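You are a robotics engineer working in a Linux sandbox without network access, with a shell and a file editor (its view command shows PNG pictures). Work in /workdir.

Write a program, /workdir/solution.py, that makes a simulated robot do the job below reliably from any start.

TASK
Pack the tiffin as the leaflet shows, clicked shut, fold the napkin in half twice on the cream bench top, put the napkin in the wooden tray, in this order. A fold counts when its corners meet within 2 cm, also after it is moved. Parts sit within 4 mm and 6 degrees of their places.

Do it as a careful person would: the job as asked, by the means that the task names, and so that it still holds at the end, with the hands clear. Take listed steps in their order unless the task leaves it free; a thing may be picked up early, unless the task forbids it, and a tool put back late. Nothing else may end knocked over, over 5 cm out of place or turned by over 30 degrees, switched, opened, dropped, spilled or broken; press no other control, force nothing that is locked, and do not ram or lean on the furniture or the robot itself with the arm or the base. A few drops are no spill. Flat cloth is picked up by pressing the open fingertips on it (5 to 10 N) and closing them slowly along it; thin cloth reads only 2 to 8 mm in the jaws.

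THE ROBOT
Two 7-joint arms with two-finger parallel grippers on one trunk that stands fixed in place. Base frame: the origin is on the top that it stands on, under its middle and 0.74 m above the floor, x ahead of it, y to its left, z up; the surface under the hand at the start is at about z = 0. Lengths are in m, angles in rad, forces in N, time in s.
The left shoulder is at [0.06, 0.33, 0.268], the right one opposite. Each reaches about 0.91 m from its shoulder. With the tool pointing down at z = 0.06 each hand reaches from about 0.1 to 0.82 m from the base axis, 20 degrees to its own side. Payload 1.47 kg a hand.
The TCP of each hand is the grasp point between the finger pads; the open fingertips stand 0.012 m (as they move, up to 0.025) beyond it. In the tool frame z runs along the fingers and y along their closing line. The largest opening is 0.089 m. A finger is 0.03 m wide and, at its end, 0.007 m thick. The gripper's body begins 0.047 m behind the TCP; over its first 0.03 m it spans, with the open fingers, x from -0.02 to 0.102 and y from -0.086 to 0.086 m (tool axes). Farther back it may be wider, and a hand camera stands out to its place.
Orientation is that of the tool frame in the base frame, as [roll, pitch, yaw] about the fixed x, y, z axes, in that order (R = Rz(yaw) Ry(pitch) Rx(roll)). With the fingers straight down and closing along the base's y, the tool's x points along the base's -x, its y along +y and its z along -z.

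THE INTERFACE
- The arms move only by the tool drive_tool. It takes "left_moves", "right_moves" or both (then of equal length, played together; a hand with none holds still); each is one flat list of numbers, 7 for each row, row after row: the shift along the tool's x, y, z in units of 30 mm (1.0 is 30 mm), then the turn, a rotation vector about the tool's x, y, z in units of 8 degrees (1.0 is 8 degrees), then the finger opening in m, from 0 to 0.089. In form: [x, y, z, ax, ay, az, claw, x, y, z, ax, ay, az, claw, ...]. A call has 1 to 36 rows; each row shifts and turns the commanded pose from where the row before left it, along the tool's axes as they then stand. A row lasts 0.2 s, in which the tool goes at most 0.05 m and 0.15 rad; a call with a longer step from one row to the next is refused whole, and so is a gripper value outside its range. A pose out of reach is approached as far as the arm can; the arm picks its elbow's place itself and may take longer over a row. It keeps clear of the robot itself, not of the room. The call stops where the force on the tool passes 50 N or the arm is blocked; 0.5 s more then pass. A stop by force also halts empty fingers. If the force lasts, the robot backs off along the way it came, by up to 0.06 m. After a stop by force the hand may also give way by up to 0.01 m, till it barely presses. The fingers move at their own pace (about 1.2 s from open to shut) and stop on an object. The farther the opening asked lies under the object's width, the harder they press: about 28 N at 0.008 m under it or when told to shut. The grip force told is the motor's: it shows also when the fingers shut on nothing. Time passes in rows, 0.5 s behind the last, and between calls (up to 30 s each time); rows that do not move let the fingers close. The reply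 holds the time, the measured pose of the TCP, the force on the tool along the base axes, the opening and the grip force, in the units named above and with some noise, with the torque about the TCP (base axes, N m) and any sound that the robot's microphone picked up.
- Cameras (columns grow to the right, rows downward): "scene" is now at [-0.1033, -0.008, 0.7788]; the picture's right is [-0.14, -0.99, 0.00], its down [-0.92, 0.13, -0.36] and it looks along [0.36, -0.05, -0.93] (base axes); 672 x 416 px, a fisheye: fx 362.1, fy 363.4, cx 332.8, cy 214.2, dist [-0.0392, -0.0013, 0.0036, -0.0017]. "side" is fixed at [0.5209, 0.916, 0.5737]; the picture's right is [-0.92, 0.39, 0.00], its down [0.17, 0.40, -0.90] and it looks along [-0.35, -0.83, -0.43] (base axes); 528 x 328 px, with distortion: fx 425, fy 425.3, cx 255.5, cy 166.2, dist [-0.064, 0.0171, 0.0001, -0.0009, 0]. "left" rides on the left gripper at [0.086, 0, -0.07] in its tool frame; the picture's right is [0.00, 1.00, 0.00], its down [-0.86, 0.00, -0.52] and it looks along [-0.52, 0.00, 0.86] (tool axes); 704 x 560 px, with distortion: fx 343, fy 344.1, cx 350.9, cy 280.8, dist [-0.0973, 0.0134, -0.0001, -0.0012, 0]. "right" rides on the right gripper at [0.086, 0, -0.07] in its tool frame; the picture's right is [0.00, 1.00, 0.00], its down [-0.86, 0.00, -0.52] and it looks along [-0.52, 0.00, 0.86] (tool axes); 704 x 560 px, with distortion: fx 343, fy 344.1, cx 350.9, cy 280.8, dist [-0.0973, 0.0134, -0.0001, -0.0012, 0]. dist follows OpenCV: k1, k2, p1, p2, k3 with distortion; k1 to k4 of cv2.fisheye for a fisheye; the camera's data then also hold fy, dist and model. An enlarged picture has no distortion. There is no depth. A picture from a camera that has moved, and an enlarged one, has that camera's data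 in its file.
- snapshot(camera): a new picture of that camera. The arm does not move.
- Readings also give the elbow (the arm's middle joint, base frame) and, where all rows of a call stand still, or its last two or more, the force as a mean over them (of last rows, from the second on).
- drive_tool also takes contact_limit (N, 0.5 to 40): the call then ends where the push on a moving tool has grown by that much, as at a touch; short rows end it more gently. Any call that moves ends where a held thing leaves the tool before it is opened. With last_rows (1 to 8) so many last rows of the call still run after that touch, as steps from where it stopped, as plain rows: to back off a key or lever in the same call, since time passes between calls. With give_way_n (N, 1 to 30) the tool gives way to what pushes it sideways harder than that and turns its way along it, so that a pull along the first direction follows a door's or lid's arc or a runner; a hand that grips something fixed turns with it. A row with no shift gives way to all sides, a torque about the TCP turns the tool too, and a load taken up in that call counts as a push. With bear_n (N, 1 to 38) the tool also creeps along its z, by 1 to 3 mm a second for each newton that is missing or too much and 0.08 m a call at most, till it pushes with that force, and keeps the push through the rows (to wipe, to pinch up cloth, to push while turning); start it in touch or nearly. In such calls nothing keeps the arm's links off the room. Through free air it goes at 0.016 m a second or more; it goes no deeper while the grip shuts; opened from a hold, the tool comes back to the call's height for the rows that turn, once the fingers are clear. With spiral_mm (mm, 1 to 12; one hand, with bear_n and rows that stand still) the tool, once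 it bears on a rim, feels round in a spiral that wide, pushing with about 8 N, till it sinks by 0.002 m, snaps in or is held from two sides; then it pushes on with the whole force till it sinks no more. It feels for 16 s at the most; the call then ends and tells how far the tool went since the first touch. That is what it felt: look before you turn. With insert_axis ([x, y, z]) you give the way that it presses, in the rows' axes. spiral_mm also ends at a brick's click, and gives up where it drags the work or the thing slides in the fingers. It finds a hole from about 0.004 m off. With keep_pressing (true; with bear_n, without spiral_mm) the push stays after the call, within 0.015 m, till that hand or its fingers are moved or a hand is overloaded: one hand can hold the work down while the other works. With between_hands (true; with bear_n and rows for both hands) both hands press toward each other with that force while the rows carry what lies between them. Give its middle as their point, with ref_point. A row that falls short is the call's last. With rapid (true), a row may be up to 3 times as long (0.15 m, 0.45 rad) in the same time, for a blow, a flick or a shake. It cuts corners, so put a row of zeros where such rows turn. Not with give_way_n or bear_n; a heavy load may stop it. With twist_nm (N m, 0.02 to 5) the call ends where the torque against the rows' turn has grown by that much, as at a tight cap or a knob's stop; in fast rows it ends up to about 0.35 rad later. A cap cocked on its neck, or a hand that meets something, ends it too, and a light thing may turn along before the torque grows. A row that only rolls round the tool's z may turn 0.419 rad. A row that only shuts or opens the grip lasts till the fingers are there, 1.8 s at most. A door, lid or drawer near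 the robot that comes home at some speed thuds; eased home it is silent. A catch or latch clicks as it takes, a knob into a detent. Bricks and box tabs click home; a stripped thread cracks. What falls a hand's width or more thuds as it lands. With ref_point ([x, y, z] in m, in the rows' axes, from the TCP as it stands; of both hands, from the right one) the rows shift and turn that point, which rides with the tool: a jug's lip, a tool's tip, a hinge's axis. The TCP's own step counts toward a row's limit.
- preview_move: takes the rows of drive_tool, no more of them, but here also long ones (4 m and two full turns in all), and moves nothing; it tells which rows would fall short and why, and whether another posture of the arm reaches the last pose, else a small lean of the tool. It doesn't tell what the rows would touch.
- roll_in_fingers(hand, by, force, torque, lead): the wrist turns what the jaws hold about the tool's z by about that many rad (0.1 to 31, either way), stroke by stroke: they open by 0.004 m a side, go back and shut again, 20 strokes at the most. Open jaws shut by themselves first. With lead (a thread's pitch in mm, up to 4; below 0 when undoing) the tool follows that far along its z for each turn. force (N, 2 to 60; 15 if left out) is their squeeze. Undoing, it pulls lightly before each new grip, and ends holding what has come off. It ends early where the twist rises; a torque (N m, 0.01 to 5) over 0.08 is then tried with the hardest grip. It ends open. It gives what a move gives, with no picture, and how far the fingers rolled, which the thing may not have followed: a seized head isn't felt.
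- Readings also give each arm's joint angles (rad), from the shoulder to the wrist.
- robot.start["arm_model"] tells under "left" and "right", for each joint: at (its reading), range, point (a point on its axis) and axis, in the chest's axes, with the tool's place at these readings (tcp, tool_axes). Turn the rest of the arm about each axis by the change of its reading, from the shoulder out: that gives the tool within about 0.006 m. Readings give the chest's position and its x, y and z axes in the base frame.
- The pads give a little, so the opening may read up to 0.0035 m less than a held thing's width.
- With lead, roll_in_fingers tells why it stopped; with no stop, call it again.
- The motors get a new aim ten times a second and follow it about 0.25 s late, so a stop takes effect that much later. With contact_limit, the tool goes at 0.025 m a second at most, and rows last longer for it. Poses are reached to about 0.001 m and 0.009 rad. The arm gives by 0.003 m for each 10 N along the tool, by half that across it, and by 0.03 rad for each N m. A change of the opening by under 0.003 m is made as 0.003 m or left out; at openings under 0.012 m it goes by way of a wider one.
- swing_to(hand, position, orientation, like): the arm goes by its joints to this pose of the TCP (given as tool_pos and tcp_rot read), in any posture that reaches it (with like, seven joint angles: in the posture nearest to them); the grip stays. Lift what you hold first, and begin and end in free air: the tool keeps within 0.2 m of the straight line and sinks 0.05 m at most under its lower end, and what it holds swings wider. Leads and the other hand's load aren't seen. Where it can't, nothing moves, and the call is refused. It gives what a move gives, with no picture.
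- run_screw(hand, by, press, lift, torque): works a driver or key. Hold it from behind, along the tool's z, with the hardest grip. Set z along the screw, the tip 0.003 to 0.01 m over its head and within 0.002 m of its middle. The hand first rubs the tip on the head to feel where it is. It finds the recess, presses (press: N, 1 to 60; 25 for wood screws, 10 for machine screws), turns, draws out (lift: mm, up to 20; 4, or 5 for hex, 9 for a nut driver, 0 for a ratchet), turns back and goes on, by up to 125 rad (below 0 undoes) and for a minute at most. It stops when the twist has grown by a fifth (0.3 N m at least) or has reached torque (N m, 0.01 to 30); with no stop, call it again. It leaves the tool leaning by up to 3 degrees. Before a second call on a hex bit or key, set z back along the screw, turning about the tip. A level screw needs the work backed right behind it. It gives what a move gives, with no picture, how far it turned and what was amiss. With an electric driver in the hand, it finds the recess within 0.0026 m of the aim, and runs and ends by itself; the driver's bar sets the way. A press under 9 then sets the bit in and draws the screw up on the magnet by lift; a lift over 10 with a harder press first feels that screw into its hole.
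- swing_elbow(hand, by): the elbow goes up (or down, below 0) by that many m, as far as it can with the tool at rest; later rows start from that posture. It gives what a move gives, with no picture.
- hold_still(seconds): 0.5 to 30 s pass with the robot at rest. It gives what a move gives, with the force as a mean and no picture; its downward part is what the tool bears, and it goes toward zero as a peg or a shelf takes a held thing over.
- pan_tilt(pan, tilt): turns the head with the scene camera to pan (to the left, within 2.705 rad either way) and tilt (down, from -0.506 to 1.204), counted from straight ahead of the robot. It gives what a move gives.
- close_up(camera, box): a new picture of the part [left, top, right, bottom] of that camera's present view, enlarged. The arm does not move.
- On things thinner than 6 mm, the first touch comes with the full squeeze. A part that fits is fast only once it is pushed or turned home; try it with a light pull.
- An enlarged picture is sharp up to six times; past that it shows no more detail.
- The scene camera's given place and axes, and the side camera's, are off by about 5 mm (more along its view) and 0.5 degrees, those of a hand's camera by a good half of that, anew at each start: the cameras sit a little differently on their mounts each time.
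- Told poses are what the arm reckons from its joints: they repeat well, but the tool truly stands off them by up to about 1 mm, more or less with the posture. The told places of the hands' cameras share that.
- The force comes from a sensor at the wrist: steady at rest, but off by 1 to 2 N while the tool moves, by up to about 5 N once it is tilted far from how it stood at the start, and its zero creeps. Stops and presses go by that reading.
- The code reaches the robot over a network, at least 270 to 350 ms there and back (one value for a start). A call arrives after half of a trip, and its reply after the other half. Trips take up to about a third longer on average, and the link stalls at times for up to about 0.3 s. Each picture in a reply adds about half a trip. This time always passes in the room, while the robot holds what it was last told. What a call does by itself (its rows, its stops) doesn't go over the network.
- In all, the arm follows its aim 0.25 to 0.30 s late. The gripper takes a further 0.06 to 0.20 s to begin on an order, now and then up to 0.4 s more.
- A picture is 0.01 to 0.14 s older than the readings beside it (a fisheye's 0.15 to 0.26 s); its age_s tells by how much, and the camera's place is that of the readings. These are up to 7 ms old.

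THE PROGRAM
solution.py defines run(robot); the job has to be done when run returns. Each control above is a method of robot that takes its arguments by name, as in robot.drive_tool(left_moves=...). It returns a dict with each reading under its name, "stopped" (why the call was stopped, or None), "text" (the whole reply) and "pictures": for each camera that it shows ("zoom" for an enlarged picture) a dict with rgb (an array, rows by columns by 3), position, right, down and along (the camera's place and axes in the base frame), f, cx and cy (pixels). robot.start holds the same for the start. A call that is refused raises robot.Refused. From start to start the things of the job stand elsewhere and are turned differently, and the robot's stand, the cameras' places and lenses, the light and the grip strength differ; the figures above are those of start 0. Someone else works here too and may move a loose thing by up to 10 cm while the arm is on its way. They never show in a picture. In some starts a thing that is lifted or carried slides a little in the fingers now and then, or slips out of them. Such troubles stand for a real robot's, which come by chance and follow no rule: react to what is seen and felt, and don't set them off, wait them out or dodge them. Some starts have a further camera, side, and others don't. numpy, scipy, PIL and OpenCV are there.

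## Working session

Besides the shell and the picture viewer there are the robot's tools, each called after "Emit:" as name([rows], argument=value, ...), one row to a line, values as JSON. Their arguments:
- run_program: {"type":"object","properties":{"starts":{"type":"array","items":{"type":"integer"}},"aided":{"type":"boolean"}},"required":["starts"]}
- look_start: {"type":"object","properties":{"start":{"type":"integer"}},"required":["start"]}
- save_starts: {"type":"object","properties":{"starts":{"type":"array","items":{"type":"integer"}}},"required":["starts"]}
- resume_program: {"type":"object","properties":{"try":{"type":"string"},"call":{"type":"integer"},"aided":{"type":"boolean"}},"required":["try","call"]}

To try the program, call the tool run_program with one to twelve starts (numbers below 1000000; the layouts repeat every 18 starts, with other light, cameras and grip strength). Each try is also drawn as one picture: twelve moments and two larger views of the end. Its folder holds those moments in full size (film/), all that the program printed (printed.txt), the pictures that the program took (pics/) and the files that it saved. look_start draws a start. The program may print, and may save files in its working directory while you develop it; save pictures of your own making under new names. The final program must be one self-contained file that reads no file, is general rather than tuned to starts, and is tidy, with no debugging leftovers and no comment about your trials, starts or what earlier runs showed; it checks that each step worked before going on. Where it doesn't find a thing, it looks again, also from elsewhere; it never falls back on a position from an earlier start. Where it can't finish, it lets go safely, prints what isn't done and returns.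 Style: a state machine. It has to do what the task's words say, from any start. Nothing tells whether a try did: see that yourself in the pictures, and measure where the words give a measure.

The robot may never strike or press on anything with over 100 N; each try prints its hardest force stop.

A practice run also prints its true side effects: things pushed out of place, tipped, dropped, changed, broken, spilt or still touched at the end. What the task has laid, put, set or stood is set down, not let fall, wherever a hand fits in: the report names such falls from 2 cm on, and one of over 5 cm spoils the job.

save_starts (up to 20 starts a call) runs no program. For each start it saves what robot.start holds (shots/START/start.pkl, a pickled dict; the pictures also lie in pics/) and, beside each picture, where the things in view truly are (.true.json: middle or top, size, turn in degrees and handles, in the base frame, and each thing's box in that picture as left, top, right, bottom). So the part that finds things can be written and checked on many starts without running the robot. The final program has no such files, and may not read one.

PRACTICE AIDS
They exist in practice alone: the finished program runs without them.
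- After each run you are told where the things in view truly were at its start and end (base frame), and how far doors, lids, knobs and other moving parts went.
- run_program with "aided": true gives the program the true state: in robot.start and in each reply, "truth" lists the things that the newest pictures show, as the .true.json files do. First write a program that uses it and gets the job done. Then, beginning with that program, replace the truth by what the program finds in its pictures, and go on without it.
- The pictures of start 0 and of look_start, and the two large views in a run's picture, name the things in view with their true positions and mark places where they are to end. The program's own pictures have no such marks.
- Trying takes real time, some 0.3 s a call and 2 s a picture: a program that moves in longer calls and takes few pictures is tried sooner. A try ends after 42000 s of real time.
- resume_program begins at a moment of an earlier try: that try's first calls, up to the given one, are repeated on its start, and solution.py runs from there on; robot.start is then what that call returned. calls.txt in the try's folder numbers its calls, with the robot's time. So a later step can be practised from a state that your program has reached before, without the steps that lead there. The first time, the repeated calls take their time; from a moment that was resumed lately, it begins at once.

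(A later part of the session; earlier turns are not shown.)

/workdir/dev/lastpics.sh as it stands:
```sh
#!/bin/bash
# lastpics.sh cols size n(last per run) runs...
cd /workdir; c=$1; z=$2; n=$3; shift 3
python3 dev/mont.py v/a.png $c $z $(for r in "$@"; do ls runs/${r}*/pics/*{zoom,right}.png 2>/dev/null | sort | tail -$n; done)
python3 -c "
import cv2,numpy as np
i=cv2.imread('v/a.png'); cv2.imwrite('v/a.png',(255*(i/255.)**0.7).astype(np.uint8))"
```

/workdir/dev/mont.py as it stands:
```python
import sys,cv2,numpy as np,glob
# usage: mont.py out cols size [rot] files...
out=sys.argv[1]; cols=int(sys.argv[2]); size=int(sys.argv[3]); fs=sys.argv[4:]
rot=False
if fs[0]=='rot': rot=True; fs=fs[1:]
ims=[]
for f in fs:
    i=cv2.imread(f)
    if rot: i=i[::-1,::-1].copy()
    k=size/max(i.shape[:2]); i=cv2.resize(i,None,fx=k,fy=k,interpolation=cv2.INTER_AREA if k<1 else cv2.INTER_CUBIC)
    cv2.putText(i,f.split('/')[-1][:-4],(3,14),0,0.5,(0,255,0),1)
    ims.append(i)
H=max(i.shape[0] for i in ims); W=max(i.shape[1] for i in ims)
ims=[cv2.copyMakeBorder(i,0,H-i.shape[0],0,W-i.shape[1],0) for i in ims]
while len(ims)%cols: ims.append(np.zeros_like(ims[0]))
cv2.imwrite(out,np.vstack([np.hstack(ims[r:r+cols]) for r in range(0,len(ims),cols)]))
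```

```bash
cd /workdir && cat src/10_base.py src/30_move.py
```

```text
"""Packs the tiffin, folds the napkin twice and puts it in the tray.

Every thing is found in the robot's own pictures by fitting a model of its
outline. Arm moves are planned against a model of the robot and of what was
seen. The job is a state machine; each state checks its result before the
next one starts. Lengths are in m, angles in rad, poses are 4 x 4 matrices.
"""
from dataclasses import dataclass
from itertools import islice, product

import cv2
import numpy as np
from scipy.spatial.transform import Rotation

DEG = np.pi / 180
X, Y, Z = np.eye(3)


class Setback(Exception):
    """A step did not work out and may be tried again."""


class Slipped(Setback):
    """The held thing is no longer in the fingers."""


# ---------------------------------------------------------------- geometry
# These functions take single values or whole arrays of them.

def norm(vectors):
    return np.sqrt(np.einsum('...i,...i', vectors, vectors))


def unit(vectors):
    return vectors / (norm(vectors)[..., None] + 1e-12)


def vector(x, y, z=0.0):
    return np.stack(np.broadcast_arrays(x, y, z), -1).astype(float)


def towards(yaw):
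    return vector(np.cos(yaw), np.sin(yaw))


def heading(direction):
    return np.arctan2(direction[..., 1], direction[..., 0])


def wrap(angle):
    return (angle + np.pi) % (2 * np.pi) - np.pi


def shift(offset):
    offset = np.asarray(offset, float)
    frame = np.tile(np.eye(4), offset.shape[:-1] + (1, 1))
    frame[..., :offset.shape[-1], 3] = offset
    return frame


def turn(axis, angle):
    cross = np.zeros(np.shape(axis)[:-1] + (4, 4))
    cross[..., [2, 0, 1], [1, 2, 0]], cross[..., [1, 2, 0], [2, 0, 1]] = axis, -axis
    angle = np.asarray(angle)[..., None, None]
    return np.eye(4) + np.sin(angle) * cross + (1 - np.cos(angle)) * (cross @ cross)


def spin(rotation_vector):
    return turn(unit(rotation_vector), norm(rotation_vector))


def spin_of(frame):
    return Rotation.from_matrix(frame[..., :3, :3].reshape(-1, 3, 3)).as_rotvec().reshape(frame.shape[:-2] + (3,))


def pose(position, axes):
    frame = shift(position)
    frame[:3, :3] = axes
    return frame


def upright(position, yaw):
    return shift(position) @ turn(Z, yaw)


def place_of(frame):
    return frame[..., :3, 3].copy()


def yaw_of(frame):
    return heading(frame[..., :3, 0])


def turn_of(frame):
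    return shift(-place_of(frame)) @ frame


def inverse(frame):
    return turn_of(frame).swapaxes(-1, -2) @ shift(-place_of(frame))


def apply(frame, points):
    points = np.asarray(points, float) @ frame[..., :3, :3].swapaxes(-1, -2)
    return points + (place_of(frame)[..., None, :] if points.ndim == frame.ndim else place_of(frame))


def raised(frame, height):
    return shift(vector(0, 0, height)) @ frame


def apart(first, second):
    return norm(place_of(first) - place_of(second))


def blend(first, last, share):
    step = inverse(first) @ last
    return first @ shift(share * place_of(step)) @ spin(share * spin_of(step))


def pointing(yaw, pitch=0.0):
    """Fingers down, camera on the yaw side; with pitch the fingers lean to that side."""
    return turn(Z, yaw) @ turn(X, np.pi) @ turn(Y, pitch)


def finger_length(width):
    """How far the fingertips stand beyond the TCP at this opening."""
    return 0.0255 - 2.6 * (width - 0.018) ** 2


def by_tips(frame, width):
    """The tool pose that has the middle of its fingertips in this frame."""
    return frame @ shift(vector(0, 0, -finger_length(width)))

# ------------------------------------------------------------------ moving

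OPEN = 0.089
CAMERA = np.array([0.086, 0.0, -0.07])
CAMERA_PITCH = 31 * DEG
REST = {'left': shift((0.33, 0.48, 0.38)) @ pointing(30 * DEG, 15 * DEG),
        'right': shift((0.42, -0.335, 0.56)) @ pointing(0, 30 * DEG)}

# Bodies are filled with balls: rows of x, y, z and radius.
NOBODY = np.array([[0, 0, 9.0, 0]])
MAST = np.array([[0, 0, 0.03, 0.055], [0, 0, 0.08, 0.04], [0.055, 0, 0.085, 0.03]]
                + [[-0.22 * (z - 0.08), 0, z, 0.025] for z in np.arange(0.12, 0.7, 0.04)])
PALM = np.array([[0, y, -0.071, 0.024] for y in (-0.03, 0, 0.03)]
                + [[0, y, -0.1, 0.03] for y in (-0.023, 0.023)]
                + [[0, y, -0.132, 0.036] for y in (-0.015, 0.015)]
                + [[0.088, 0, -0.073, 0.021], [0.058, 0, -0.1, 0.013], [-0.045, 0, -0.1, 0.018],
                   [-0.045, 0, -0.125, 0.018], [0, 0, -0.17, 0.043], [0, 0, -0.21, 0.046], [0, 0, -0.255, 0.05]])
KNUCKLES = np.array([[0, y, -0.06, 0.016] for y in (-0.072, 0.072)])


def hand_balls(width):
    tip, half = finger_length(width), width / 2
    finger = [[x, half + 0.0035, tip - 0.0035, 0.0035] for x in (-0.006, 0.006)]
    finger += [[x, half + 0.005, tip - back, 0.005] for x in (-0.01, 0, 0.01) for back in (0.014, 0.024)]
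    finger += [[x, half + 0.007, tip - 0.038, 0.008] for x in (-0.008, 0.008)]
    finger += [[0, half + 0.012, tip - 0.058, 0.015], [0, 0.8 * half + 0.03, tip - 0.07, 0.014],
               [0, 0.6 * half + 0.046, tip - 0.082, 0.014]]
    return np.vstack([finger, np.array(finger) * [1, -1, 1, 1], PALM])


def balls_at(centres, radii):
    return np.concatenate([centres, np.broadcast_to(radii, centres.shape[:-1])[..., None]], -1)


def moved_balls(frame, balls):
    return balls_at(apply(frame, balls[:, :3]), balls[:, 3])


def joined(*bodies):
    return np.concatenate(bodies, -2)


def ball_gap(first, second):
    a, b = first[..., :3], second[..., :3]
    squares = norm(a)[..., None] ** 2 + norm(b)[..., None, :] ** 2 - 2 * a @ b.swapaxes(-1, -2)
    return (np.sqrt(abs(squares)) - first[..., 3:] - second[..., None, :, 3]).min((-1, -2))


def in_pieces(ways, step, angle):
    """Ways, which are lists of poses, cut alike into short, straight pieces."""
    ways = [np.broadcast_arrays(*way) for way in ways]
    fine = [[way[0]] for way in ways]
    for goals in list(zip(*ways))[1:]:
        starts = [way[-1] for way in fine]
        count = max(max(apart(a, b).max() / step, norm(spin_of(inverse(a) @ b)).max() / angle)
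                    for a, b in zip(starts, goals))
        for way, start, goal in zip(fine, starts, goals):
            way += [blend(start, goal, share) for share in np.linspace(0, 1, int(count) + 2)[1:]]
    return fine


def choices(*values):
    """Every combination of the values, as one flat array for each of them."""
    return [some.ravel() for some in np.meshgrid(*values, indexing='ij')]


def best_of(gaps, merits, complaint):
    """The number of the choice with the most merit among those that have clearance."""
    if not (gaps > 0).any():
        raise Setback(complaint)
    return np.where(gaps > 0, merits, -np.inf).argmax()


def outside(aside, above):
    """The distance from a body's side and top taken together, below 0 inside it."""
    return np.hypot(np.maximum(aside, 0), np.maximum(above, 0)) + np.minimum(np.maximum(aside, above), 0)


def local(frame, points):
    return np.moveaxis(apply(inverse(frame), points), -1, 0)


def as_moves(rows):
    """Each arm's rows of (pose, opening) in the robot's own form."""
    moves = {}
    for arm, some in rows.items():
        goals = np.array([arm.aim] + [goal for goal, _ in some])
        steps = inverse(goals[:-1]) @ goals[1:]
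        moves[arm.name + '_moves'] = np.c_[place_of(steps) / 0.03, spin_of(steps) / (8 * DEG),
                                           [opening for _, opening in some]]
    return moves


class Room:
    """What the arms must keep clear of: the bench, upright tubes, the tray, the leaflet and the walls."""

    def __init__(self):
        self.tubes = {'stands': [(0, 0, -1, 0.056, 0.012), (0.06, 0.33, -1, 0.065, 0.012),
                                 (0.06, -0.33, -1, 0.065, 0.012)]}
        self.leaflet = self.tray = self.board = None
        self.front, self.right = 0.64, -0.44

    def gaps(self, points, ignore=()):
        gaps = [self.front - points[..., 0], points[..., 1] - self.right]
        for x, y, inner, outer, top in (tube for name in self.tubes if name not in ignore for tube in self.tubes[name]):
            away = np.hypot(points[..., 0] - x, points[..., 1] - y)
            gaps.append(outside(np.maximum(away - outer, inner - away), points[..., 2] - top))
        if self.tray is not None and 'tray' not in ignore:
            x, y, z = local(self.tray, points)
            beyond = outside(abs(x) - TRAY_HALF, abs(y) - TRAY_HALF)
            gaps.append(outside(np.maximum(beyond, -beyond - TRAY_WALL), z - TRAY_TOP))
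        if self.leaflet is not None:
            x, y, z = local(self.leaflet, points)
            before = z * np.sin(LEAFLET_LEAN) - x * np.cos(LEAFLET_LEAN)
            gaps.append(np.max([before, abs(y) - LEAFLET_HALF, z - LEAFLET_TOP], axis=0))
        return np.min(gaps, axis=0)

    def gap(self, balls, ignore=()):
        over_bench = np.where(balls[..., 3] < 0.012, 1.0, balls[..., 2] - BOARD_TOP)
        return (np.minimum(self.gaps(balls[..., :3], ignore), over_bench) - balls[..., 3]).min(-1)

    def free_top(self, points, ignore=()):
        """How far points on the bench lie from everything that stands on it."""
        gaps = [self.gaps(points * [1, 1, 0], ignore)]
        for name, frame, half in (('tray', self.tray, (TRAY_HALF, TRAY_HALF)), ('board', self.board, BOARD_HALF)):
            if frame is not None and name not in ignore:
                x, y, _ = local(frame, points)
                gaps.append(outside(abs(x) - half[0], abs(y) - half[1]))
        return np.min(gaps, axis=0)


class Arm:
    """One arm: its kinematics, its newest readings and the pose that it was last told."""

    def __init__(self, name, start):
        model, chest = start['arm_model'][name], np.array(start['chest position'])
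        self.name = name
        self.at, self.limits = np.array(model['at']), np.array(model['range']) + [0.1, -0.1]
        self.pivots, self.axes = np.array(model['point']) + chest, unit(np.array(model['axis']))
        self.tool = pose(model['tcp'] + chest, Rotation.from_matrix(np.array(model['tool_axes']).T).as_matrix())
        self.shoulder, self.sense = self.pivots[0], np.sign(self.axes[0, 2])
        self.read(start)
        self.aim, self.opening = self.pose, min(self.width, OPEN)
        self.load = np.zeros((0, 4))

    def read(self, reply):
        value = {key[len(self.name) + 1:]: reply[key] for key in reply if key.startswith(self.name + '_')}
        self.pose = pose(value['tool_pos'], Rotation.from_euler('xyz', value['tcp_rot']).as_matrix())
        self.joints, self.force = np.array(value['joint angles']), np.array(value['force'])
        self.width = value['grip_width']

    def chain(self, joints):
        """The tool pose, and a point and the direction of each joint's axis."""
        turns = turn(self.axes, joints - self.at)
        turns[..., :3, 3] = self.pivots - np.einsum('...ij,...j', turns[..., :3, :3], self.pivots)
        for i in range(1, 7):
            turns[..., i, :, :] = turns[..., i - 1, :, :] @ turns[..., i, :, :]
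        pivots, axes = (np.einsum('...ij,...j', turns[..., :3, :3], some) for some in (self.pivots, self.axes))
        return turns[..., 6, :, :] @ self.tool, pivots + place_of(turns), axes

    def solve(self, goals, seeds):
        """Joint angles near the seeds for a row of goals, and which of them reach their goal."""
        joints, missed, busy = seeds.copy(), np.ones(len(seeds)), np.arange(len(seeds))
        for _ in range(30):
            tool, pivots, axes = self.chain(joints[busy])
            error = np.c_[place_of(goals[busy]) - place_of(tool), 0.3 * spin_of(goals[busy] @ inverse(tool))]
            effects = np.concatenate([np.cross(axes, place_of(tool)[:, None] - pivots), 0.3 * axes], -1)
            weights = np.linalg.solve(effects.swapaxes(1, 2) @ effects + 1e-4 * np.eye(6), error[..., None])
            step = (effects @ weights)[..., 0]
            size, missed[busy] = abs(step).max(1), norm(error)
            joints[busy] = np.clip(joints[busy] + step / np.maximum(1, 2 * size[:, None]), *self.limits.T)
            busy = busy[size > 0.004]
            if not len(busy):
                break
        return joints, missed < 0.002

    def seeds(self, goals, swing):
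        """Rough joint angles for a row of goals, with the elbow swung aside so far."""
        wrists = apply(goals, -0.2 * Z) - self.shoulder
        near = norm(wrists[:, :2]) < 0.27
        seeds = np.array([0, 0, 0, 2.0, 0, 1.1, 0]) + np.outer(near, [0, -0.5, 0, 0.6, 0, 0, 0])
        seeds[:, 2] = swing * (0.6 + 0.3 * near)
        seeds[:, 0] = self.sense * heading(wrists) - seeds[:, 2]
        seeds[:, 6] = np.clip(self.sense * yaw_of(inverse(self.chain(seeds)[0]) @ goals), -2.8, 2.8)
        return seeds

    def balls(self, joints, width):
        """Balls for the column, the upper arm, the forearm, the open knuckles, and the hand with its load."""
        tool, pivots, axes = self.chain(joints)
        (shoulder, bend, elbow, wrist), axes = np.moveaxis(pivots, -2, 0)[1:5], np.moveaxis(axes, -2, 0)
        forward, inward = axes[4] * np.sign((axes[4] * (wrist - elbow)).sum(-1, keepdims=True)), self.sense * axes[1]
        column = [shoulder * [1, 1, 0] + z * Z for z in (0.03, 0.08, 0.13, 0.18, 0.23)]
        column += [shoulder + side * inward for side in (-0.04, 0, 0.05, 0.095)]
        upper = [shoulder + share * (bend - shoulder) + side * inward
                 for share, side in ((0.2, 0.095), (0.4, 0.07), (0.5, 0), (0.7, 0), (0.9, 0))]
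        upper += [elbow + side * axes[3] for side in (-0.035, 0.035)]
        fore = [wrist - back * forward for back in (0.14, 0.2, 0.26)]
        fore += [wrist - back * forward + side * axes[5] for back in (0, 0.07) for side in (-0.035, 0.035)]
        return (balls_at(np.stack(column, -2), 0.051), balls_at(np.stack(upper, -2), [0.052] * 5 + [0.06] * 2),
                balls_at(np.stack(fore, -2), 0.05), moved_balls(tool, KNUCKLES),
                moved_balls(tool, np.vstack([hand_balls(width), self.load])))

    def body(self, joints=None, width=None):
        return joined(*(self.balls(self.joints, self.width) if joints is None else self.balls(joints, width)))


class Mover:
    """Plans and makes the moves of both arms."""

    def __init__(self, robot):
        self.robot = robot
        self.arms = self.left, self.right = Arm('left', robot.start), Arm('right', robot.start)
        self.room = Room()
        self.heard, self.aloof = '', 0.02

    def call(self, control, **arguments):
        try:
            reply = getattr(self.robot, control)(**arguments)
        except self.robot.Refused as refusal:
            raise Setback(f'{control} was refused: {refusal}') from None
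        for arm in self.arms:
            if arm.name + '_tool_pos' in reply:
                arm.read(reply)
        self.heard += ' '.join(line for line in reply['text'].splitlines() if line.startswith('heard'))
        return reply

    def other(self, arm):
        return self.right if arm is self.left else self.left

    def gap(self, arm, joints, width, ignore, partner):
        """The least clearance of the arm in these postures; its hand may come closer than its links."""
        column, upper, fore, knuckles, hand = arm.balls(joints, width)
        links, wide = joined(upper, fore), joined(knuckles, hand)
        return np.min([self.room.gap(hand, ignore), self.room.gap(links) - 0.01,
                       ball_gap(wide, joined(column, upper)) - 0.02, ball_gap(wide, MAST) - 0.012,
                       ball_gap(links, MAST) - 0.015, ball_gap(fore, column) + 0.01,
                       ball_gap(joined(column, links, wide), partner) - self.aloof], axis=0)

    def trace(self, arm, way, width, ignore=(), partner=None, enough=0.015):
        """Follows a way whose poses are rows of choices. Gives each choice's clearance and joint angles."""
        way = np.array([goals if goals.ndim == 3 else goals[None] for goals in way])
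        partner = self.other(arm).body() if partner is None else partner
        partner = np.broadcast_to(partner, way.shape[:2] + partner.shape[-2:])
        best, traces = np.full(way.shape[1], -1.0), np.zeros(way.shape[:2] + (7,))
        for swing in (0, 1, -1):
            gaps, joints = np.where(best < enough, 1.0, -1.0), np.zeros_like(traces)
            for i, goals in enumerate(way):
                live = gaps > np.maximum(best, 0)
                if not live.any():
                    break
                seeds = joints[i - 1, live] if i else arm.seeds(goals[live], swing)
                joints[i, live], reached = arm.solve(goals[live], seeds)
                found = np.where(reached, self.gap(arm, joints[i, live], width, ignore, partner[i, live]), -1)
                gaps[live] = np.minimum(gaps[live], found)
            better = gaps > np.where(best > 0, best + 0.003, 0)
            best[better], traces[:, better] = gaps[better], joints[:, better]
        return best, traces

    def plan(self, arm, way, width, ignore=(), partner=None):
        """For each choice of way: its clearance, below 0 where there is none, and the posture to begin in."""
        gaps, traces = self.trace(arm, in_pieces([way], 0.08, 0.5)[0], width, ignore, partner)
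        return gaps, traces[0]

    def plan_both(self, ways, width, ignore=()):
        """The same for both arms moving side by side."""
        left_way, right_way = map(np.array, in_pieces(ways, 0.1, 0.6))
        gaps, left = self.trace(self.left, left_way, width, ignore, NOBODY)
        live, right = gaps > 0, np.zeros_like(left)
        both, right[:, live] = self.trace(self.right, right_way[:, live], width, ignore,
                                          self.left.body(left[:, live], width))
        gaps[live] = np.minimum(gaps[live], both)
        return gaps, np.stack([left[0], right[0]], 1)

    def choose(self, way, width, merits, complaint, ignore=()):
        """The arm, the best choice of way for it and the posture to begin in. The other arm goes to rest."""
        plans = [self.plan(arm, way, width, ignore, self.resting_body(self.other(arm))) for arm in self.arms]
        gaps, postures = map(np.array, zip(*plans))
        busy = np.array([[0.005 * (apart(arm.pose, REST[arm.name]) > 0.01)] for arm in self.arms])
        which, best = divmod(best_of(gaps, merits + np.minimum(gaps, 0.015) + busy, complaint), gaps.shape[1])
        self.rest(self.arms[1 - which])
        return self.arms[which], best, postures[which, best]

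    def rows(self, rows, **options):
        """Plays rows of (pose, opening) for one arm or both. Tells whether a touch ended them."""
        moves = as_moves(rows)
        stopped = None
        for first in range(0, len(next(iter(moves.values()))), 36):
            part = {key: some[first:first + 36].ravel().tolist() for key, some in moves.items()}
            stopped = self.call('drive_tool', **part, **options)['stopped']
            for arm, some in rows.items():
                arm.aim, arm.opening = some[:first + 36][-1]
            if stopped:
                break
        missed = any(apart(arm.pose, arm.aim) > 0.01 for arm in rows)
        if stopped or missed or 'bear_n' in options:
            for arm in rows:
                arm.aim = shift(-0.0003 * arm.force) @ arm.pose
        return self.judge(stopped, missed and 'bear_n' not in options, touch='contact_limit' in options)

    @staticmethod
    def judge(stopped, missed, touch=False):
        if stopped and 'left the tool' in stopped:
            raise Slipped('it slipped out of the fingers')
        if stopped and touch and 'force on the tool changed' in stopped:
            return True
        if stopped or missed:
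            raise Setback(f'a move fell short ({stopped or "out of reach"})')
        return False

    def drive(self, ways, step=0.035, **options):
        """Moves one arm or both in straight lines through their goals, side by side."""
        fine = in_pieces([[arm.aim, *way] for arm, way in ways.items()], step, 0.12)
        return self.rows({arm: [(goal, arm.opening) for goal in way[1:]] for arm, way in zip(ways, fine)}, **options)

    def go(self, arm, *goals, **options):
        return self.drive({arm: goals}, **options)

    def lift(self, arm, height, **options):
        return self.go(arm, raised(arm.aim, height), **options)

    def feel(self, arm, goal, force=4, step=0.002):
        """Creeps to the goal. Tells whether the hand touched something on the way."""
        return self.go(arm, goal, step=step, contact_limit=force)

    def grip(self, arm, opening):
        if opening != arm.opening:
            self.rows({arm: [(arm.aim, opening)] * 2})

    def swing(self, arm, goal, joints):
        """Moves by the joints. Tells whether the robot agreed to it."""
        angles = Rotation.from_matrix(goal[:3, :3]).as_euler('xyz')
        try:
            reply = self.call('swing_to', hand=arm.name, position=goal[:3, 3].tolist(),
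                              orientation=angles.tolist(), like=joints.tolist())
        except Setback:
            return False
        missed = apart(arm.pose, goal) > 0.01
        arm.aim = arm.pose if missed or reply['stopped'] else goal
        self.judge(reply['stopped'], missed)
        return True

    def swing_stops(self, arm, first, last, margin, ignore):
        """The postures that split a swing into pieces that keep near their lines; None if it isn't clear."""
        count = int(abs(last - first).max() / 0.07) + 3
        way = np.linspace(first, last, count)
        margins = np.minimum(0.002 * np.minimum(np.arange(count), np.arange(count)[::-1]) - 0.004, margin)
        if (self.gap(arm, way, arm.opening, ignore, self.other(arm).body()) < margins)[1:-1].any():
            return None
        tools = place_of(arm.chain(way)[0])
        bulge = norm(np.cross(tools - tools[0], unit(tools[-1] - tools[0]))).max()
        sag = min(tools[0, 2], tools[-1, 2]) - tools[:, 2].min()
        return list(np.linspace(first, last, int(max(bulge / 0.12, sag / 0.03)) + 2)[1:])

    def routes(self, arm, goal, joints, ignore):
        """Clear ways to the goal, the plainest first: how far to rise, the postures to swing to, how far to sink."""
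        heights, partner = np.array([0, 0.05, 0.1, 0.16, 0.24]), self.other(arm).body()
        ends = []
        for frame, posture in ((arm.pose, arm.joints), (goal, joints)):
            postures, reached = arm.solve(raised(frame, heights), np.tile(posture, (5, 1)))
            clear = (reached & (self.gap(arm, postures, arm.opening, ignore, partner) > -0.005)) | (heights == 0)
            ends.append(list(zip(heights, postures[np.logical_and.accumulate(clear)])))
        pairs = sorted(product(*ends), key=lambda pair: pair[0][0] + pair[1][0])
        detours = np.random.default_rng(0).normal(size=(40, 7)) * np.linspace(0.15, 0.7, 40)[:, None]
        for margin, asides in ((0.02, [None]), (0.01, [None]), (0.01, detours), (0.002, [None])):
            for aside, ((rise, first), (drop, last)) in product(asides, pairs[::1 if len(asides) == 1 else 4]):
                vias = [] if aside is None else [np.clip((first + last) / 2 + aside, *arm.limits.T)]
                legs = [self.swing_stops(arm, a, b, margin, ignore) for a, b in zip([first] + vias, vias + [last])]
                if None not in legs:
                    yield rise, sum(legs, []), drop

    def travel(self, arm, goal, joints=None, ignore=()):
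        """Swings to the goal through free air, by another way where one is refused."""
        if joints is None:
            (gap,), (joints,) = self.plan(arm, [goal], arm.opening, ignore)
            if gap <= 0:
                raise Setback('a pose is out of reach')
        for tried in range(6):
            route = next(islice(self.routes(arm, goal, joints, ignore), tried * tried, None), None)
            if route is None:
                break
            rise, postures, drop = route
            if rise:
                self.lift(arm, rise)
            goals = [arm.chain(posture)[0] for posture in postures[:-1]] + [raised(goal, drop)]
            if all(self.swing(arm, *stop) for stop in zip(goals, postures)):
                if drop:
                    self.go(arm, goal)
                return
        raise Setback('there is no clear way for the arm')

    def rest(self, arm):
        if apart(arm.pose, REST[arm.name]) > 0.01:
            self.travel(arm, REST[arm.name])

    def resting_body(self, arm):
        goals = REST[arm.name][None]
        return arm.body(arm.solve(goals, arm.seeds(goals, 0))[0][0], OPEN)


def viewing(point, yaw, distance, lean):
    """The tool pose whose camera stands on the yaw side of the point and looks at it, leaning so far."""
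    eye = upright(point, yaw) @ shift(vector(distance * np.sin(lean), 0, distance * np.cos(lean)))
    return eye @ pointing(0, CAMERA_PITCH - lean - 13 * DEG) @ shift(-CAMERA)
```

Emit:
resume_program(try="runs/065_start1", call=66, aided=true)

```text
start 1: the program ran to its end; ended at 252 s after 24 calls; force stops 0; side effects: none; picture: runs/069_start1/film.png
truly, at the start (base frame, m): tiffin carrier middle [0.271, 0.029, 0.077], turned -91.0 degrees; yellow tin middle [0.462, 0.327, 0.029], turned -92.0 degrees; green tin middle [0.457, 0.207, 0.029], turned -92.0 degrees; red tin middle [0.345, 0.332, 0.029], turned -92.0 degrees; pickle pot middle [0.257, 0.372, 0.022], turned -92.0 degrees; steel cover middle [0.336, 0.185, 0.022], turned 90.0 degrees; tiffin spoon middle [0.206, 0.372, 0.066], turned -92.0 degrees; salt pot middle [0.254, 0.308, 0.027], turned -92.0 degrees; pickle lid middle [0.251, 0.245, 0.016], turned 88.0 degrees; carrying handle middle [0.156, 0.197, 0.014], turned 128.0 degrees; salt lid middle [0.249, 0.177, 0.016], turned 88.0 degrees; napkin middle [0.356, -0.18, 0.014], its own corners [[0.338, -0.231, 0.001], [0.256, -0.178, 0.03], [0.315, -0.033, 0.001], [0.505, -0.216, 0.003]], 41% lying open; cream bench top top [0.332, -0.075, 0.0], turned 90.0 degrees; napkin tray top [0.317, -0.454, 0.005], turned -84.0 degrees; leaflet middle [0.603, -0.175, 0.133], turned -87.0 degrees; yellow chopping board middle [0.345, 0.272, 0.023], turned -92.0 degrees
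truly, at the end (base frame, m): tiffin carrier middle [0.271, 0.029, 0.077], turned -92.0 degrees; yellow tin middle [0.462, 0.327, 0.029], turned -92.0 degrees; green tin middle [0.457, 0.207, 0.029], turned -92.0 degrees; red tin middle [0.345, 0.332, 0.029], turned -92.0 degrees; pickle pot middle [0.257, 0.372, 0.022], turned -92.0 degrees; steel cover middle [0.336, 0.185, 0.022], turned 90.0 degrees; tiffin spoon middle [0.206, 0.372, 0.066], turned -92.0 degrees; salt pot middle [0.254, 0.308, 0.027], turned -92.0 degrees; pickle lid middle [0.251, 0.245, 0.016], turned 88.0 degrees; carrying handle middle [0.156, 0.197, 0.014], turned 128.0 degrees; salt lid middle [0.249, 0.177, 0.016], turned 88.0 degrees; napkin middle [0.325, -0.433, 0.009], its own corners [[0.382, -0.343, 0.006], [0.385, -0.351, 0.006], [0.397, -0.362, 0.006], [0.397, -0.363, 0.007]], 27% lying open; cream bench top top [0.332, -0.075, 0.0], turned 90.0 degrees; napkin tray top [0.317, -0.454, 0.005], turned -84.0 degrees; wooden tray middle [0.317, -0.454, 0.011], turned -84.0 degrees; yellow chopping board middle [0.345, 0.272, 0.023], turned -92.0 degrees
before [[15,9,1],[1,6,1],[-13,-7,1],[-4,-7,1]] 32; w 0.0021 pinched [[12,7,1],[3,6,1],[-11,-6,1],[-5,-7,1]] 27; turned [[16,2,1],[6,4,1],[-13,-3,1],[-8,-3,1]] 29; in [[13,7,6],[5,5,6],[-9,-6,6],[-9,-6,7]] 25; done [[13,7,6],[4,5,6],[-8,-6,6],[-9,-6,7]] 25;
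```

Emit:
resume_program(try="runs/064_start19", call=64, aided=true)

```text
start 19: the program ran to its end; ended at 209 s after 4 calls; force stops 0; side effects: none; picture: runs/070_start19/film.png
truly, at the start (base frame, m): tiffin carrier middle [0.271, 0.029, 0.077], turned -91.0 degrees; yellow tin middle [0.462, 0.327, 0.029], turned -92.0 degrees; green tin middle [0.457, 0.207, 0.029], turned -92.0 degrees; red tin middle [0.345, 0.332, 0.029], turned -92.0 degrees; pickle pot middle [0.256, 0.372, 0.022], turned -92.0 degrees; steel cover middle [0.336, 0.185, 0.022], turned 90.0 degrees; tiffin spoon middle [0.205, 0.372, 0.066], turned -92.0 degrees; salt pot middle [0.254, 0.308, 0.027], turned -92.0 degrees; pickle lid middle [0.251, 0.246, 0.016], turned 88.0 degrees; carrying handle middle [0.156, 0.197, 0.014], turned 128.0 degrees; salt lid middle [0.249, 0.178, 0.016], turned 88.0 degrees; napkin middle [0.356, -0.179, 0.014], its own corners [[0.338, -0.231, 0.001], [0.256, -0.178, 0.03], [0.315, -0.033, 0.001], [0.506, -0.215, 0.003]], 41% lying open; cream bench top top [0.332, -0.075, 0.0], turned 90.0 degrees; napkin tray top [0.317, -0.454, 0.005], turned -84.0 degrees; leaflet middle [0.603, -0.175, 0.133], turned -87.0 degrees; yellow chopping board middle [0.344, 0.272, 0.023], turned -92.0 degrees
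truly, at the end (base frame, m): tiffin carrier middle [0.27, 0.029, 0.077], turned -92.0 degrees; yellow tin middle [0.462, 0.327, 0.029], turned -92.0 degrees; green tin middle [0.457, 0.207, 0.029], turned -92.0 degrees; red tin middle [0.345, 0.332, 0.029], turned -92.0 degrees; pickle pot middle [0.256, 0.372, 0.022], turned -92.0 degrees; steel cover middle [0.336, 0.185, 0.022], turned 90.0 degrees; tiffin spoon middle [0.205, 0.372, 0.066], turned -92.0 degrees; salt pot middle [0.254, 0.308, 0.027], turned -92.0 degrees; pickle lid middle [0.251, 0.246, 0.016], turned 88.0 degrees; carrying handle middle [0.156, 0.197, 0.014], turned 128.0 degrees; salt lid middle [0.249, 0.178, 0.016], turned 88.0 degrees; napkin middle [0.345, -0.183, 0.003], its own corners [[0.429, -0.119, 0.005], [0.413, -0.117, 0.003], [0.433, -0.13, 0.001], [0.428, -0.122, 0.004]], 26% lying open; cream bench top top [0.332, -0.075, 0.0], turned 90.0 degrees; napkin tray top [0.317, -0.454, 0.005], turned -84.0 degrees; leaflet middle [0.603, -0.175, 0.133], turned -87.0 degrees; wooden tray middle [0.317, -0.454, 0.011], turned -84.0 degrees
before [[3,4,5],[-13,3,3],[9,-7,1],[2,0,4]] 24;                  ~~~~~^^^^^^^^^^^^^^^^^^^^^^^^^
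  File "solution.py", line 1335, in carry
    gaps, postures = m.plan(arm, way, width, ('tray',)); best = best_of(gaps, gaps, 'no room'); side = sides[best]
                                                                ~~~~~~~^^^^^^^^^^^^^^^^^^^^^^^
  File "solution.py", line 483, in best_of
    raise Setback(complaint)
<run_path>.Setback: no room
```

```bash
cd /workdir && cat src/60_napkin.py dev/e_m3.py && dev/lastpics.sh 3 320 3 069 070
```

```text
# ------------------------------------------------------ folding the napkin
# A hem's frame lies in its middle, with x across the cloth. A pin is the place between the
# fingertips, with x out toward the hem. Ways are rows of (across, height) in a hem's frame.

CORNERS = upright((0, -SIDE / 2), 0), upright((0, SIDE / 2), -np.pi / 2)
SIDES = (-1, -1), (1, 1), (1, -1)
HALF, NIP, SPREAD_DEPTH = 0.128, 0.032, 0.048
END_DEPTH, END_INSET, END_NIP = 0.026, 0.062, 0.042
CREASE_DEPTH, CREASE_NIP = 0.032, 0.05
HANG = (-0.06, 0.3)
SPREAD = [(-0.06, 0.26), (0.215, 0.05)]
ALOFT = (0.15, 0.2)
FOLD = [(0.19, 0.15), (0.045, 0.03), (0.022, 0.008)]
STOW = [(0.19, 0.17), (0.185, 0.135), (0.045, 0.025), (CREASE_DEPTH, 0.012)]


def pin_on(hem, across, height=0.0, roll=0.0, aside=0.0):
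    return hem @ upright(vector(across, aside, height), np.pi) @ turn(Y, roll)


def pin_at(corner, index, depth):
    """Where to pinch the edge that runs off a hem's first or second corner."""
    hem = raised(corner.pose, -corner.pose[2, 3]) @ inverse(CORNERS[index])
    return pin_on(hem, depth, aside=(2 * index - 1) * HALF)


def hem_between(first, second):
    return upright((first + second) * [0.5, 0.5, 0], heading(second - first) - np.pi / 2)


def jaws(pin, side, width=0.0, height=0.0, roll=0.0, lag=0.0):
    """The tool pose with the fingertips along the pin's x; with a lag of 1 the inner one is on the pin."""
    frame = raised(pin, height) @ turn(Y, roll) @ shift(vector(lag * width / 2, 0))
    return by_tips(frame @ pointing(side * np.pi / 2), width)


def eased(arm, pin):
    """The pin leaning toward a far shoulder and away from the other arm's column; level on the bench."""
    point = place_of(pin)
    inward, off = (arm.shoulder - point) * [1, 1, 0], (point - arm.shoulder * [1, -1, 0]) * [1, 1, 0]
    lean = (unit(inward) * np.clip(3 * (norm(inward) - 0.45), 0, 0.6)[..., None]
            + unit(off) * np.clip(3 * (0.24 - norm(off)), 0, 0.25)[..., None])
    return shift(point) @ spin(np.cross(Z, lean) * np.clip(point[..., 2:] / 0.05 - 0.3, 0, 1)) @ turn_of(pin)


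class Folder:
    """Spreads the napkin, folds it and carries it."""

    def __init__(self, mover, eyes):
        self.mover, self.eyes, self.room = mover, eyes, mover.room
        self.sites = {}

    def pinch(self, holds, width, **manner):
        """Bears on the cloth at each hand's pin and side, and closes the fingers along it."""
        def poses(opening, height):
            return {arm: jaws(*hold, opening, height, **manner) for arm, hold in holds.items()}
        self.mover.drive({arm: [poses(width, 0.03)[arm], poses(width, 0.006)[arm]] for arm in holds}, step=0.018)
        widths = [width] * 7 + [*np.linspace(width, 0.012, int(width / 0.004)), 0, 0, 0]
        self.mover.rows({arm: [(poses(some, 0.006)[arm], some) for some in widths] for arm in holds}, bear_n=7.5)
        self.mover.rows({arm: [(goal, 0)] * 3 for arm, goal in poses(0, 0.008).items()})
        self.note('w', [arm.width for arm in holds])
        if min(arm.width for arm in holds) < 0.001:
            raise Setback('the fingers closed on no cloth')

    def midway(self, camera, corner, index):
        """The corner once more, by the stripes halfway along its edge in an enlarged picture."""
        origin = (0.115, 0.001)[::1 - 2 * index]
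        middle = apply(corner.pose, (*np.add(origin, 0.03), 0))
        return Gingham(self.eyes.close_up(camera, middle, 0.06), middle, 0.08).face(corner.pose, corner.hems, origin)

    def look_down(self, point, radius, distance, height=0.002):
        self.mover.rest(self.mover.left)
        view = self.eyes.look_at(self.mover.right, point, radius, distance)
        return Gingham(view, point, radius, height)

    def inspect(self):
        """Looks down on the napkin. Gives its picture and its flat corners."""
        gingham = self.look_down(self.middle, 0.27, 0.42)
        self.middle = gingham.cloth().mean(0) * [1, 1, 0]
        return gingham, [corner for corner in gingham.corners()[:4] if corner.score > 0.65]

    def over_site(self, site, sides, points, half=HALF):
        """Both arms' ways along the points, so far to either side of the site's middle."""
        splay = np.maximum(HALF - half, 0) / 0.15
        return [[jaws(eased(arm, pin_on(site, *point, aside=end * half) @ turn(X, end * splay)), side)
                 for point in points] for arm, end, side in zip(self.mover.arms, (-1, 1), sides)]

    def over_pins(self, pins, sides, heights):
        return [[jaws(eased(arm, raised(pin, height)), side, NIP) for height in heights]
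                for arm, pin, side in zip(self.mover.arms, pins, sides)]

    def best_site(self, sides):
        """Where the spread sheet has most room, with the hands' cameras on these sides."""
        outline = np.vstack([rectangle(0.085 * X, half, SIDE / 2, 12)[:, :3] for half in (0.09, 0.03)])
        x, y, yaw = choices(np.arange(0.14, 0.48, 0.015), self.room.tray[1, 3] + np.arange(0.1, 0.6, 0.015),
                            np.arange(-160, -30, 10) * DEG)
        sites = upright(vector(x, y), yaw)
        sites = sites[self.room.free_top(apply(sites, 0.085 * X)) > 0.08]
        room = np.minimum(self.room.free_top(apply(sites, outline)).min(1), 0.02)
        sites, room = sites[np.argsort(-room)[:600]], np.sort(room)[::-1][:600]
        gaps = self.mover.plan_both(self.over_site(sites, sides, [HANG, *SPREAD, ALOFT, *FOLD]), NIP)[0]
        merits = np.where(gaps > 0, np.minimum(gaps, 0.02) + room + 0.02, -1)
        return sites[merits.argmax()], merits.max()

    def both(self, ways, **options):
        return self.mover.drive(dict(zip(self.mover.arms, ways)), **options)

    def round_trip(self, site, sides, pins, points):
        """Both arms' ways from the site to the pins, and back along the points with the cloth."""
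        ways = zip(self.over_site(site, sides, [HANG]), self.over_pins(pins, sides, (0.2, 0, 0.2)),
                   self.over_site(site, sides, points[:1], np.minimum(apart(*pins) / 2, HALF)),
                   self.over_site(site, sides, points))
        return [sum(way, []) for way in ways]

    def reach_for(self, pins, merits, points, ignore):
        """Brings both hands over the best of these pairs of pins, by way of the site. Gives its number."""
        mover, plans = self.mover, []
        for sides in SIDES:
            site, merit = self.sites.get(sides) or self.sites.setdefault(sides, self.best_site(sides))
            gaps = mover.plan_both(self.over_pins(pins, sides, [0]), NIP + 0.006, ignore)[0]
            some = np.argsort(np.where(gaps > 0, -merits - np.minimum(gaps, 0.02), np.inf))[:300]
            gaps, postures = mover.plan_both(self.round_trip(site, sides, pins[:, some], points), NIP, ignore)
            plans += [(merit + merits[i] + 3 * min(gap, 0.012), i, site, sides, posture)
                      for i, gap, posture in zip(some, gaps, postures) if gap > 0.002 and merit > 0]
        if not plans:
            raise Setback('the hands find no room to take the napkin')
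        _, best, self.site, self.sides, postures = max(plans, key=lambda plan: plan[0])
        mover.rest(mover.left)
        mover.rows({arm: [(arm.aim, NIP)] * 2 for arm in mover.arms})
        for i in (1, 0):
            mover.travel(mover.arms[i], self.over_site(self.site, self.sides, [HANG])[i][0], postures[i])
        self.note('site', mm(self.site[:2, 3]), round(yaw_of(self.site) / DEG), self.sides)
        self.both(self.over_pins(pins[:, best], self.sides, [0.2, 0.12]))
        return best

    def move_along(self, points, **options):
        return self.both(self.over_site(self.site, self.sides, points, self.half), **options)

    def trail(self, pins, points):
        """Pinches the napkin, draws it taut at the first point and lays it down along the others."""
        arms = self.mover.arms
        self.pinch(dict(zip(arms, zip(pins, self.sides))), NIP)
        self.both(self.over_pins(pins, self.sides, [0.2]), step=0.03)
        self.half = min(apart(*pins) / 2, HALF - 0.005)
        self.move_along(points[:1], step=0.03)
        self.half = HALF + 0.015
        taut = self.move_along(points[:1], step=0.001, contact_limit=2.5)
        span = norm(np.subtract(*(apply(arm.pose, finger_length(0) * Z) for arm in arms)))
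        self.half = min(span / 2 - 0.002, HALF + 0.003)
        self.note('hang', taut, round(span / 2, 4))
        self.move_along(points, step=0.015)
        onward = points[-1][0] + np.sign(points[-1][0] - points[-2][0]) * 0.012, points[-1][1]
        ways = self.over_site(self.site, self.sides, [onward], self.half)
        self.mover.rows({arm: [(arm.aim, 0.012), *[(way[0], NIP)] * 4] for arm, way in zip(arms, ways)})
        self.move_along([(onward[0], 0.1), ALOFT, HANG])
        self.middle = apply(self.site, 0.1 * X)
        return taut

    def spread(self, gingham, corners, ignore):
        """Hangs the napkin from two points at its edge, a little below two corners if it can, and lays it out."""
        dice, points = np.random.default_rng(0), gingham.rim(0.02)
        ends = dice.choice(points[self.room.free_top(points, ignore) > 0.02], (2, 150000))
        across = ends[1] - ends[0]
        keep = (norm(across) > 0.11) & (norm(across) < 0.32) & (abs(wrap(heading(across) + 0.5)) < 2)
        ends, across = ends[:, keep], across[keep]
        twists, leans = dice.uniform([[[-0.7]], [[-0.15]]], [[[0.7]], [[0.45]]], (2, 2, len(across)))
        pins = upright(ends, heading(across) + np.pi / 2 + twists) @ turn(X, leans * [[-1], [1]])
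        deep = gingham.at(apply(pins, (SPREAD_DEPTH - 0.012) * X), gingham.mask().astype(np.float32))
        merits = np.minimum(norm(across), 0.25) + (0.02 * deep - 0.01 * twists ** 2 - 0.06 * leans ** 2).sum(0)
        for i, some in enumerate(pins):
            ideals = [pin_at(corner, i, SPREAD_DEPTH) for corner in corners]
            misses = [np.hypot(2 * apart(some, ideal), 0.1 * wrap(yaw_of(some) - yaw_of(ideal))) for ideal in ideals]
            merits -= np.min([np.full_like(merits, 0.2), *misses], axis=0)
        keep = np.argsort(-merits)[:2500]
        pins = pins[:, keep]
        points = [HANG, *SPREAD]
        self.trail(pins[:, self.reach_for(pins, merits[keep], points, ignore)], points)

    def first_fold(self, pair):
        """Lifts the napkin by the middles of two edges, so that its halves hang together, and lays it down."""
        points = [ALOFT, *FOLD]
        *leans, inset = choices((0, 0.2, 0.4), (0, 0.2, 0.4), (0, 0.012))
        manners = [shift(vector(0, end * inset)) @ turn(X, end * lean) for end, lean in zip((-1, 1), leans)]
        pins = np.array([pin_at(corner, i, SIDE / 2) @ manners[i] for i, corner in enumerate(pair)])
        best = self.reach_for(pins, -0.03 * sum(leans) - 0.5 * inset, points, ())
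        held = [self.midway(arm.name, corner, i) for i, (arm, corner) in enumerate(zip(self.mover.arms, pair))]
        self.note('mid', [round(float(k.score), 2) for k in held], mm([apply(inverse(a.pose), place_of(pin_at(b, i, SIDE / 2)))[:2] for i, (a, b) in enumerate(zip(pair, held))]), [l[best] for l in leans])
        self.trail([pin_at(corner, i, SIDE / 2) @ manners[i][best] for i, corner in enumerate(held)], points)
        self.sheet = self.site
        self.look_down(apply(self.site, 0.085 * X), 0.2, 0.32)
        self.note('done')

    def take(self, way, pins, sides, width, roll, merits, complaint, ignore=()):
        """Sweeps the edge at the best of the pins into the fingers, to go on that way. Gives the arm and the choice."""
        way = [jaws(pins, sides, width, 0.1, lag=1), jaws(pins, sides, width, lag=1), *way]
        arm, best, posture = self.mover.choose(way, width, merits, complaint, ignore)
        self.mover.grip(arm, width)
        self.mover.travel(arm, way[0][best], posture)
        self.pinch({arm: (pins[best], sides[best])}, width, roll=roll, lag=1)
        return arm, best

    def second_fold(self):
        """Pinches both layers at one end and lays them on the other end."""
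        corners = np.array([place_of(top.pose) + place_of(low.pose) for top, low in zip(self.tops, self.unders)]) / 2
        ends, sides = choices((0, 1), (1, -1))
        hems = upright(corners * [1, 1, 0], yaw_of(self.sheet)) @ upright(END_INSET * X, np.array([1, -1]) * np.pi / 2)
        pins, landings = pin_on(hems[ends], END_DEPTH), pin_on(hems[1 - ends], END_DEPTH)
        heights = np.sin(np.linspace(0, np.pi, 9)[1:])
        shares = (1 - np.cos(np.linspace(0, np.pi, 9)[1:])) / 2
        arc = [jaws(shift(share * (place_of(landings) - place_of(pins))) @ pins, sides, 0, 0.01 + 0.105 * height)
               for share, height in zip(shares, heights)]
        arm, best = self.take(arc + [jaws(landings, -sides, 0.06, 0.01)], pins, sides, END_NIP, 2 * DEG, 0,
                              'there is no room for the second fold')
        self.mover.go(arm, *[goals[best] for goals in arc], step=0.015)
        self.note('over', arm.name, ends[best], sides[best])
        self.mover.rows({arm: [(arm.aim, width) for width in (0.02, 0.04, 0.06, 0.075, 0.075, 0.075)]})
        self.mover.lift(arm, 0.1)
        end = ends[best]
        self.crease = hems[1 - end] @ upright(SIDE / 2 * X, np.pi)
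        self.middle = apply(self.crease, 0.075 * X)
        gingham = self.look_down(self.middle, 0.14, 0.28, 0.004)
        self.top = gingham.face(self.tops[1 - end].pose, self.unders[end].hems[::-1])
        self.note('done2', round(float(self.top.score), 2), mm(gingham.overhang(self.top)), mm(apply(inverse(self.sheet), place_of(self.top.pose))[:2]))
        x, y, _ = local(self.crease, gingham.cloth())
        self.crease = self.crease @ shift((np.quantile(x[abs(y) < 0.03], 0.005), 0))
        self.note('crease', mm(np.quantile(x[abs(y) < 0.03], 0.005)))

    def stow(self):
        """Takes the folded napkin by its thick crease and trails it into the tray."""
        yaws, sides = choices(np.arange(4) * np.pi / 2, (1, -1))
        places = self.room.tray @ turn(Z, yaws) @ shift((-0.064, 0, TRAY_FLOOR))
        creases = np.broadcast_to(self.crease, places.shape)
        way = [jaws(pin_on(creases, *point), sides) for point in ((0.05, 0.07), (0.09, 0.18))]
        way += [jaws(pin_on(places, *point), sides) for point in STOW]
        arm, best = self.take(way + [jaws(pin_on(places, CREASE_DEPTH), sides, 0.04, 0.012)], pin_on(creases, CREASE_DEPTH),
                              sides, CREASE_NIP, 2.5 * DEG, -0.004 * abs(wrap(yaw_of(places) - yaw_of(creases))),
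                              'there is no way to the tray')
        self.mover.go(arm, *[goals[best] for goals in way[:3]], step=0.025)
        self.note('hung', arm.name)
        self.mover.go(arm, *[goals[best] for goals in way[3:]], step=0.012)
        pin = pin_on(places[best], *STOW[-1])
        self.mover.rows({arm: [(jaws(pin, sides[best], width), width) for width in (0.012, 0.025, 0.04, 0.04, 0.04)]})
        self.mover.lift(arm, 0.1)
        self.middle = apply(places[best], 0.075 * X)
        gingham = self.look_down(self.middle, 0.14, 0.28, TRAY_FLOOR + 0.004)
        top = gingham.face(places[best] @ inverse(self.crease) @ self.top.pose, self.top.hems)
        self.note('done3', round(float(top.score), 2), mm(gingham.overhang(top)))
def strip(s):
    K = s.corners(); hem = hem_between((K[1] + K[2]) / 2, (K[0] + K[3]) / 2); hem = hem @ shift((0, CENTRE[0] * apply(inverse(hem), (K[0] + K[1]) / 2)[1], 0))
    sign = np.sign(apply(inverse(hem), np.array(s.t['napkin']['centre']))[0])
    return hem @ shift((sign * 0.075, 0, 0)), sign
def show(tag, s, frame):
    c = apply(inverse(frame), s.corners()); print(tag, str(mm(c)).replace(' ', ''), mm(spread(c)), end='; ')
def m2(m, s, f, nip, force, centre, half=0.054, pull=0.001):
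    del m.room.tubes['tiffin']; CENTRE[0] = centre
    mid, sign = strip(s)
    line = mid @ turn(Z, np.pi / 2)
    if line[1, 1] > 0: line = line @ turn(Z, np.pi)
    a, b, lay, slide, yaw = choices((0.05, 0.15, 0.25, 0.35), (0.05, 0.15, 0.25, 0.35), (1, -1), (0, -0.04, 0.04), (0, -0.3, 0.3))
    site = line @ upright(vector(slide, 0), yaw)
    def ways(frame, points, half, width=0.0):
        return [[jaws(pin_on(frame, x, z, aside=end * half) @ turn(X, end * lean), side, width) for x, z in points] for end, lean, side in zip((-1, 1), (a, b), (1, -1))]
    LAY = [(lay * (x - 0.085), z) for x, z in [(0.21, 0.17), (0.21, 0.145), (0.16, 0.132), (0.11, 0.112), (0.075, 0.08), (0.05, 0.04), (0.006 + nip / 2, 0.008)]]
    way = [u + v for u, v in zip(ways(line, [(0, 0.2), (0, 0), (0, 0.2)], half, nip), ways(site, LAY, half + pull))]
    gaps, postures = m.plan_both(way, nip)
    best = best_of(gaps, np.minimum(gaps, 0.01) - 0.03 * (a * a + b * b) - 0.02 * abs(slide) - 0.003 * abs(yaw), 'no room')
    print('plan', (gaps > 0).sum(), mm(gaps[best]), a[best], b[best], lay[best], slide[best], yaw[best], end='; ')
    pick = lambda w: [[g[best] for g in u] for u in w]
    m.rest(m.left); m.rows({arm: [(arm.aim, nip)] * 2 for arm in m.arms})
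    for i in (1, 0): m.travel(m.arms[i], way[i][0][best], postures[best, i])
    f.both(pick(ways(line, [(0, 0.1)], half, nip)))
    pins = [(pin_on(line, 0, aside=end * half) @ turn(X, end * lean[best]), side) for end, lean, side in zip((-1, 1), (a, b), (1, -1))]
    pinch(m, dict(zip(m.arms, pins)), nip, force)
    f.both(pick(ways(line, [(0, 0.2)], half + pull)), step=0.02); show('up', s, line); m.call('close_up', camera='left', box=[231, 220, 471, 460])
    f.both(pick(ways(site, LAY, half + pull)), step=0.015); show('laid', s, site[best])
    end = LAY[-1][0] - lay * (nip / 2 - 0.004)
    m.rows({arm: [(arm.aim, 0.012), *[(w[0], NIP)] * 4] for arm, w in zip(m.arms, pick(ways(site, [(end, 0.008)], half + pull)))})
    f.both(pick(ways(site, [(end, 0.2)], half + pull))); show('done', s, site[best])
    f.look_down(place_of(site[best]), 0.13, 0.28)
CENTRE = [0]
def wrench(m):
    r = m.last; return {arm: (np.array(r[arm.name + '_force']), np.array(r[arm.name + '_torque'])) for arm in m.arms}
def pinch(m, holds, nip, force):
    call = m.call
    def spy(control, **kw):
        m.last = call(control, **kw); return m.last
    m.call = spy
    poses = lambda o, h: {arm: jaws(*hold, o, h) for arm, hold in holds.items()}
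    m.drive({arm: [poses(nip, 0.03)[arm], poses(nip, 0.006)[arm]] for arm in holds}, step=0.018)
    m.rows({arm: [(arm.aim, nip)] * 2 for arm in holds}); zero = wrench(m)
    def balance():
        out = []
        for arm, (F, T) in wrench(m).items():
            F, T = (arm.pose[:3, :3].T @ (a - b) for a, b in zip((F, T), zero[arm])); out.append((round(float(-F[2]), 1), mm((T[0] + 0.024 * F[1]) / (F[2] - 1e-6))))
        return out
    m.rows({arm: [(arm.aim, nip)] * 8 for arm in holds}, bear_n=force, keep_pressing=True); print(balance(), end=' ')
    try: m.rows({arm: [(arm.aim, w) for w in [nip, nip, *np.linspace(nip, 0.012, int(nip / 0.004)), 0, 0, 0]] for arm in holds}, bear_n=force)
    except Slipped: print('LEFT', [arm.width for arm in holds], end=' ')
    print(balance(), end=' ')
    m.rows({arm: [(goal, 0)] * 3 for arm, goal in poses(0, 0.008).items()}); print([arm.width for arm in holds], end=' ')
def run(robot):
    try:
        m, s, e, f = resumed(robot); f.note = lambda *a: print(*a, end='; ')
        m2(m, s, f, *VARIANTS[RUN])
    except Exception: print(traceback.format_exc()[-400:])
VARIANTS = {64: (0.062, 8, 0), 65: (0.062, 8, 0)}
```

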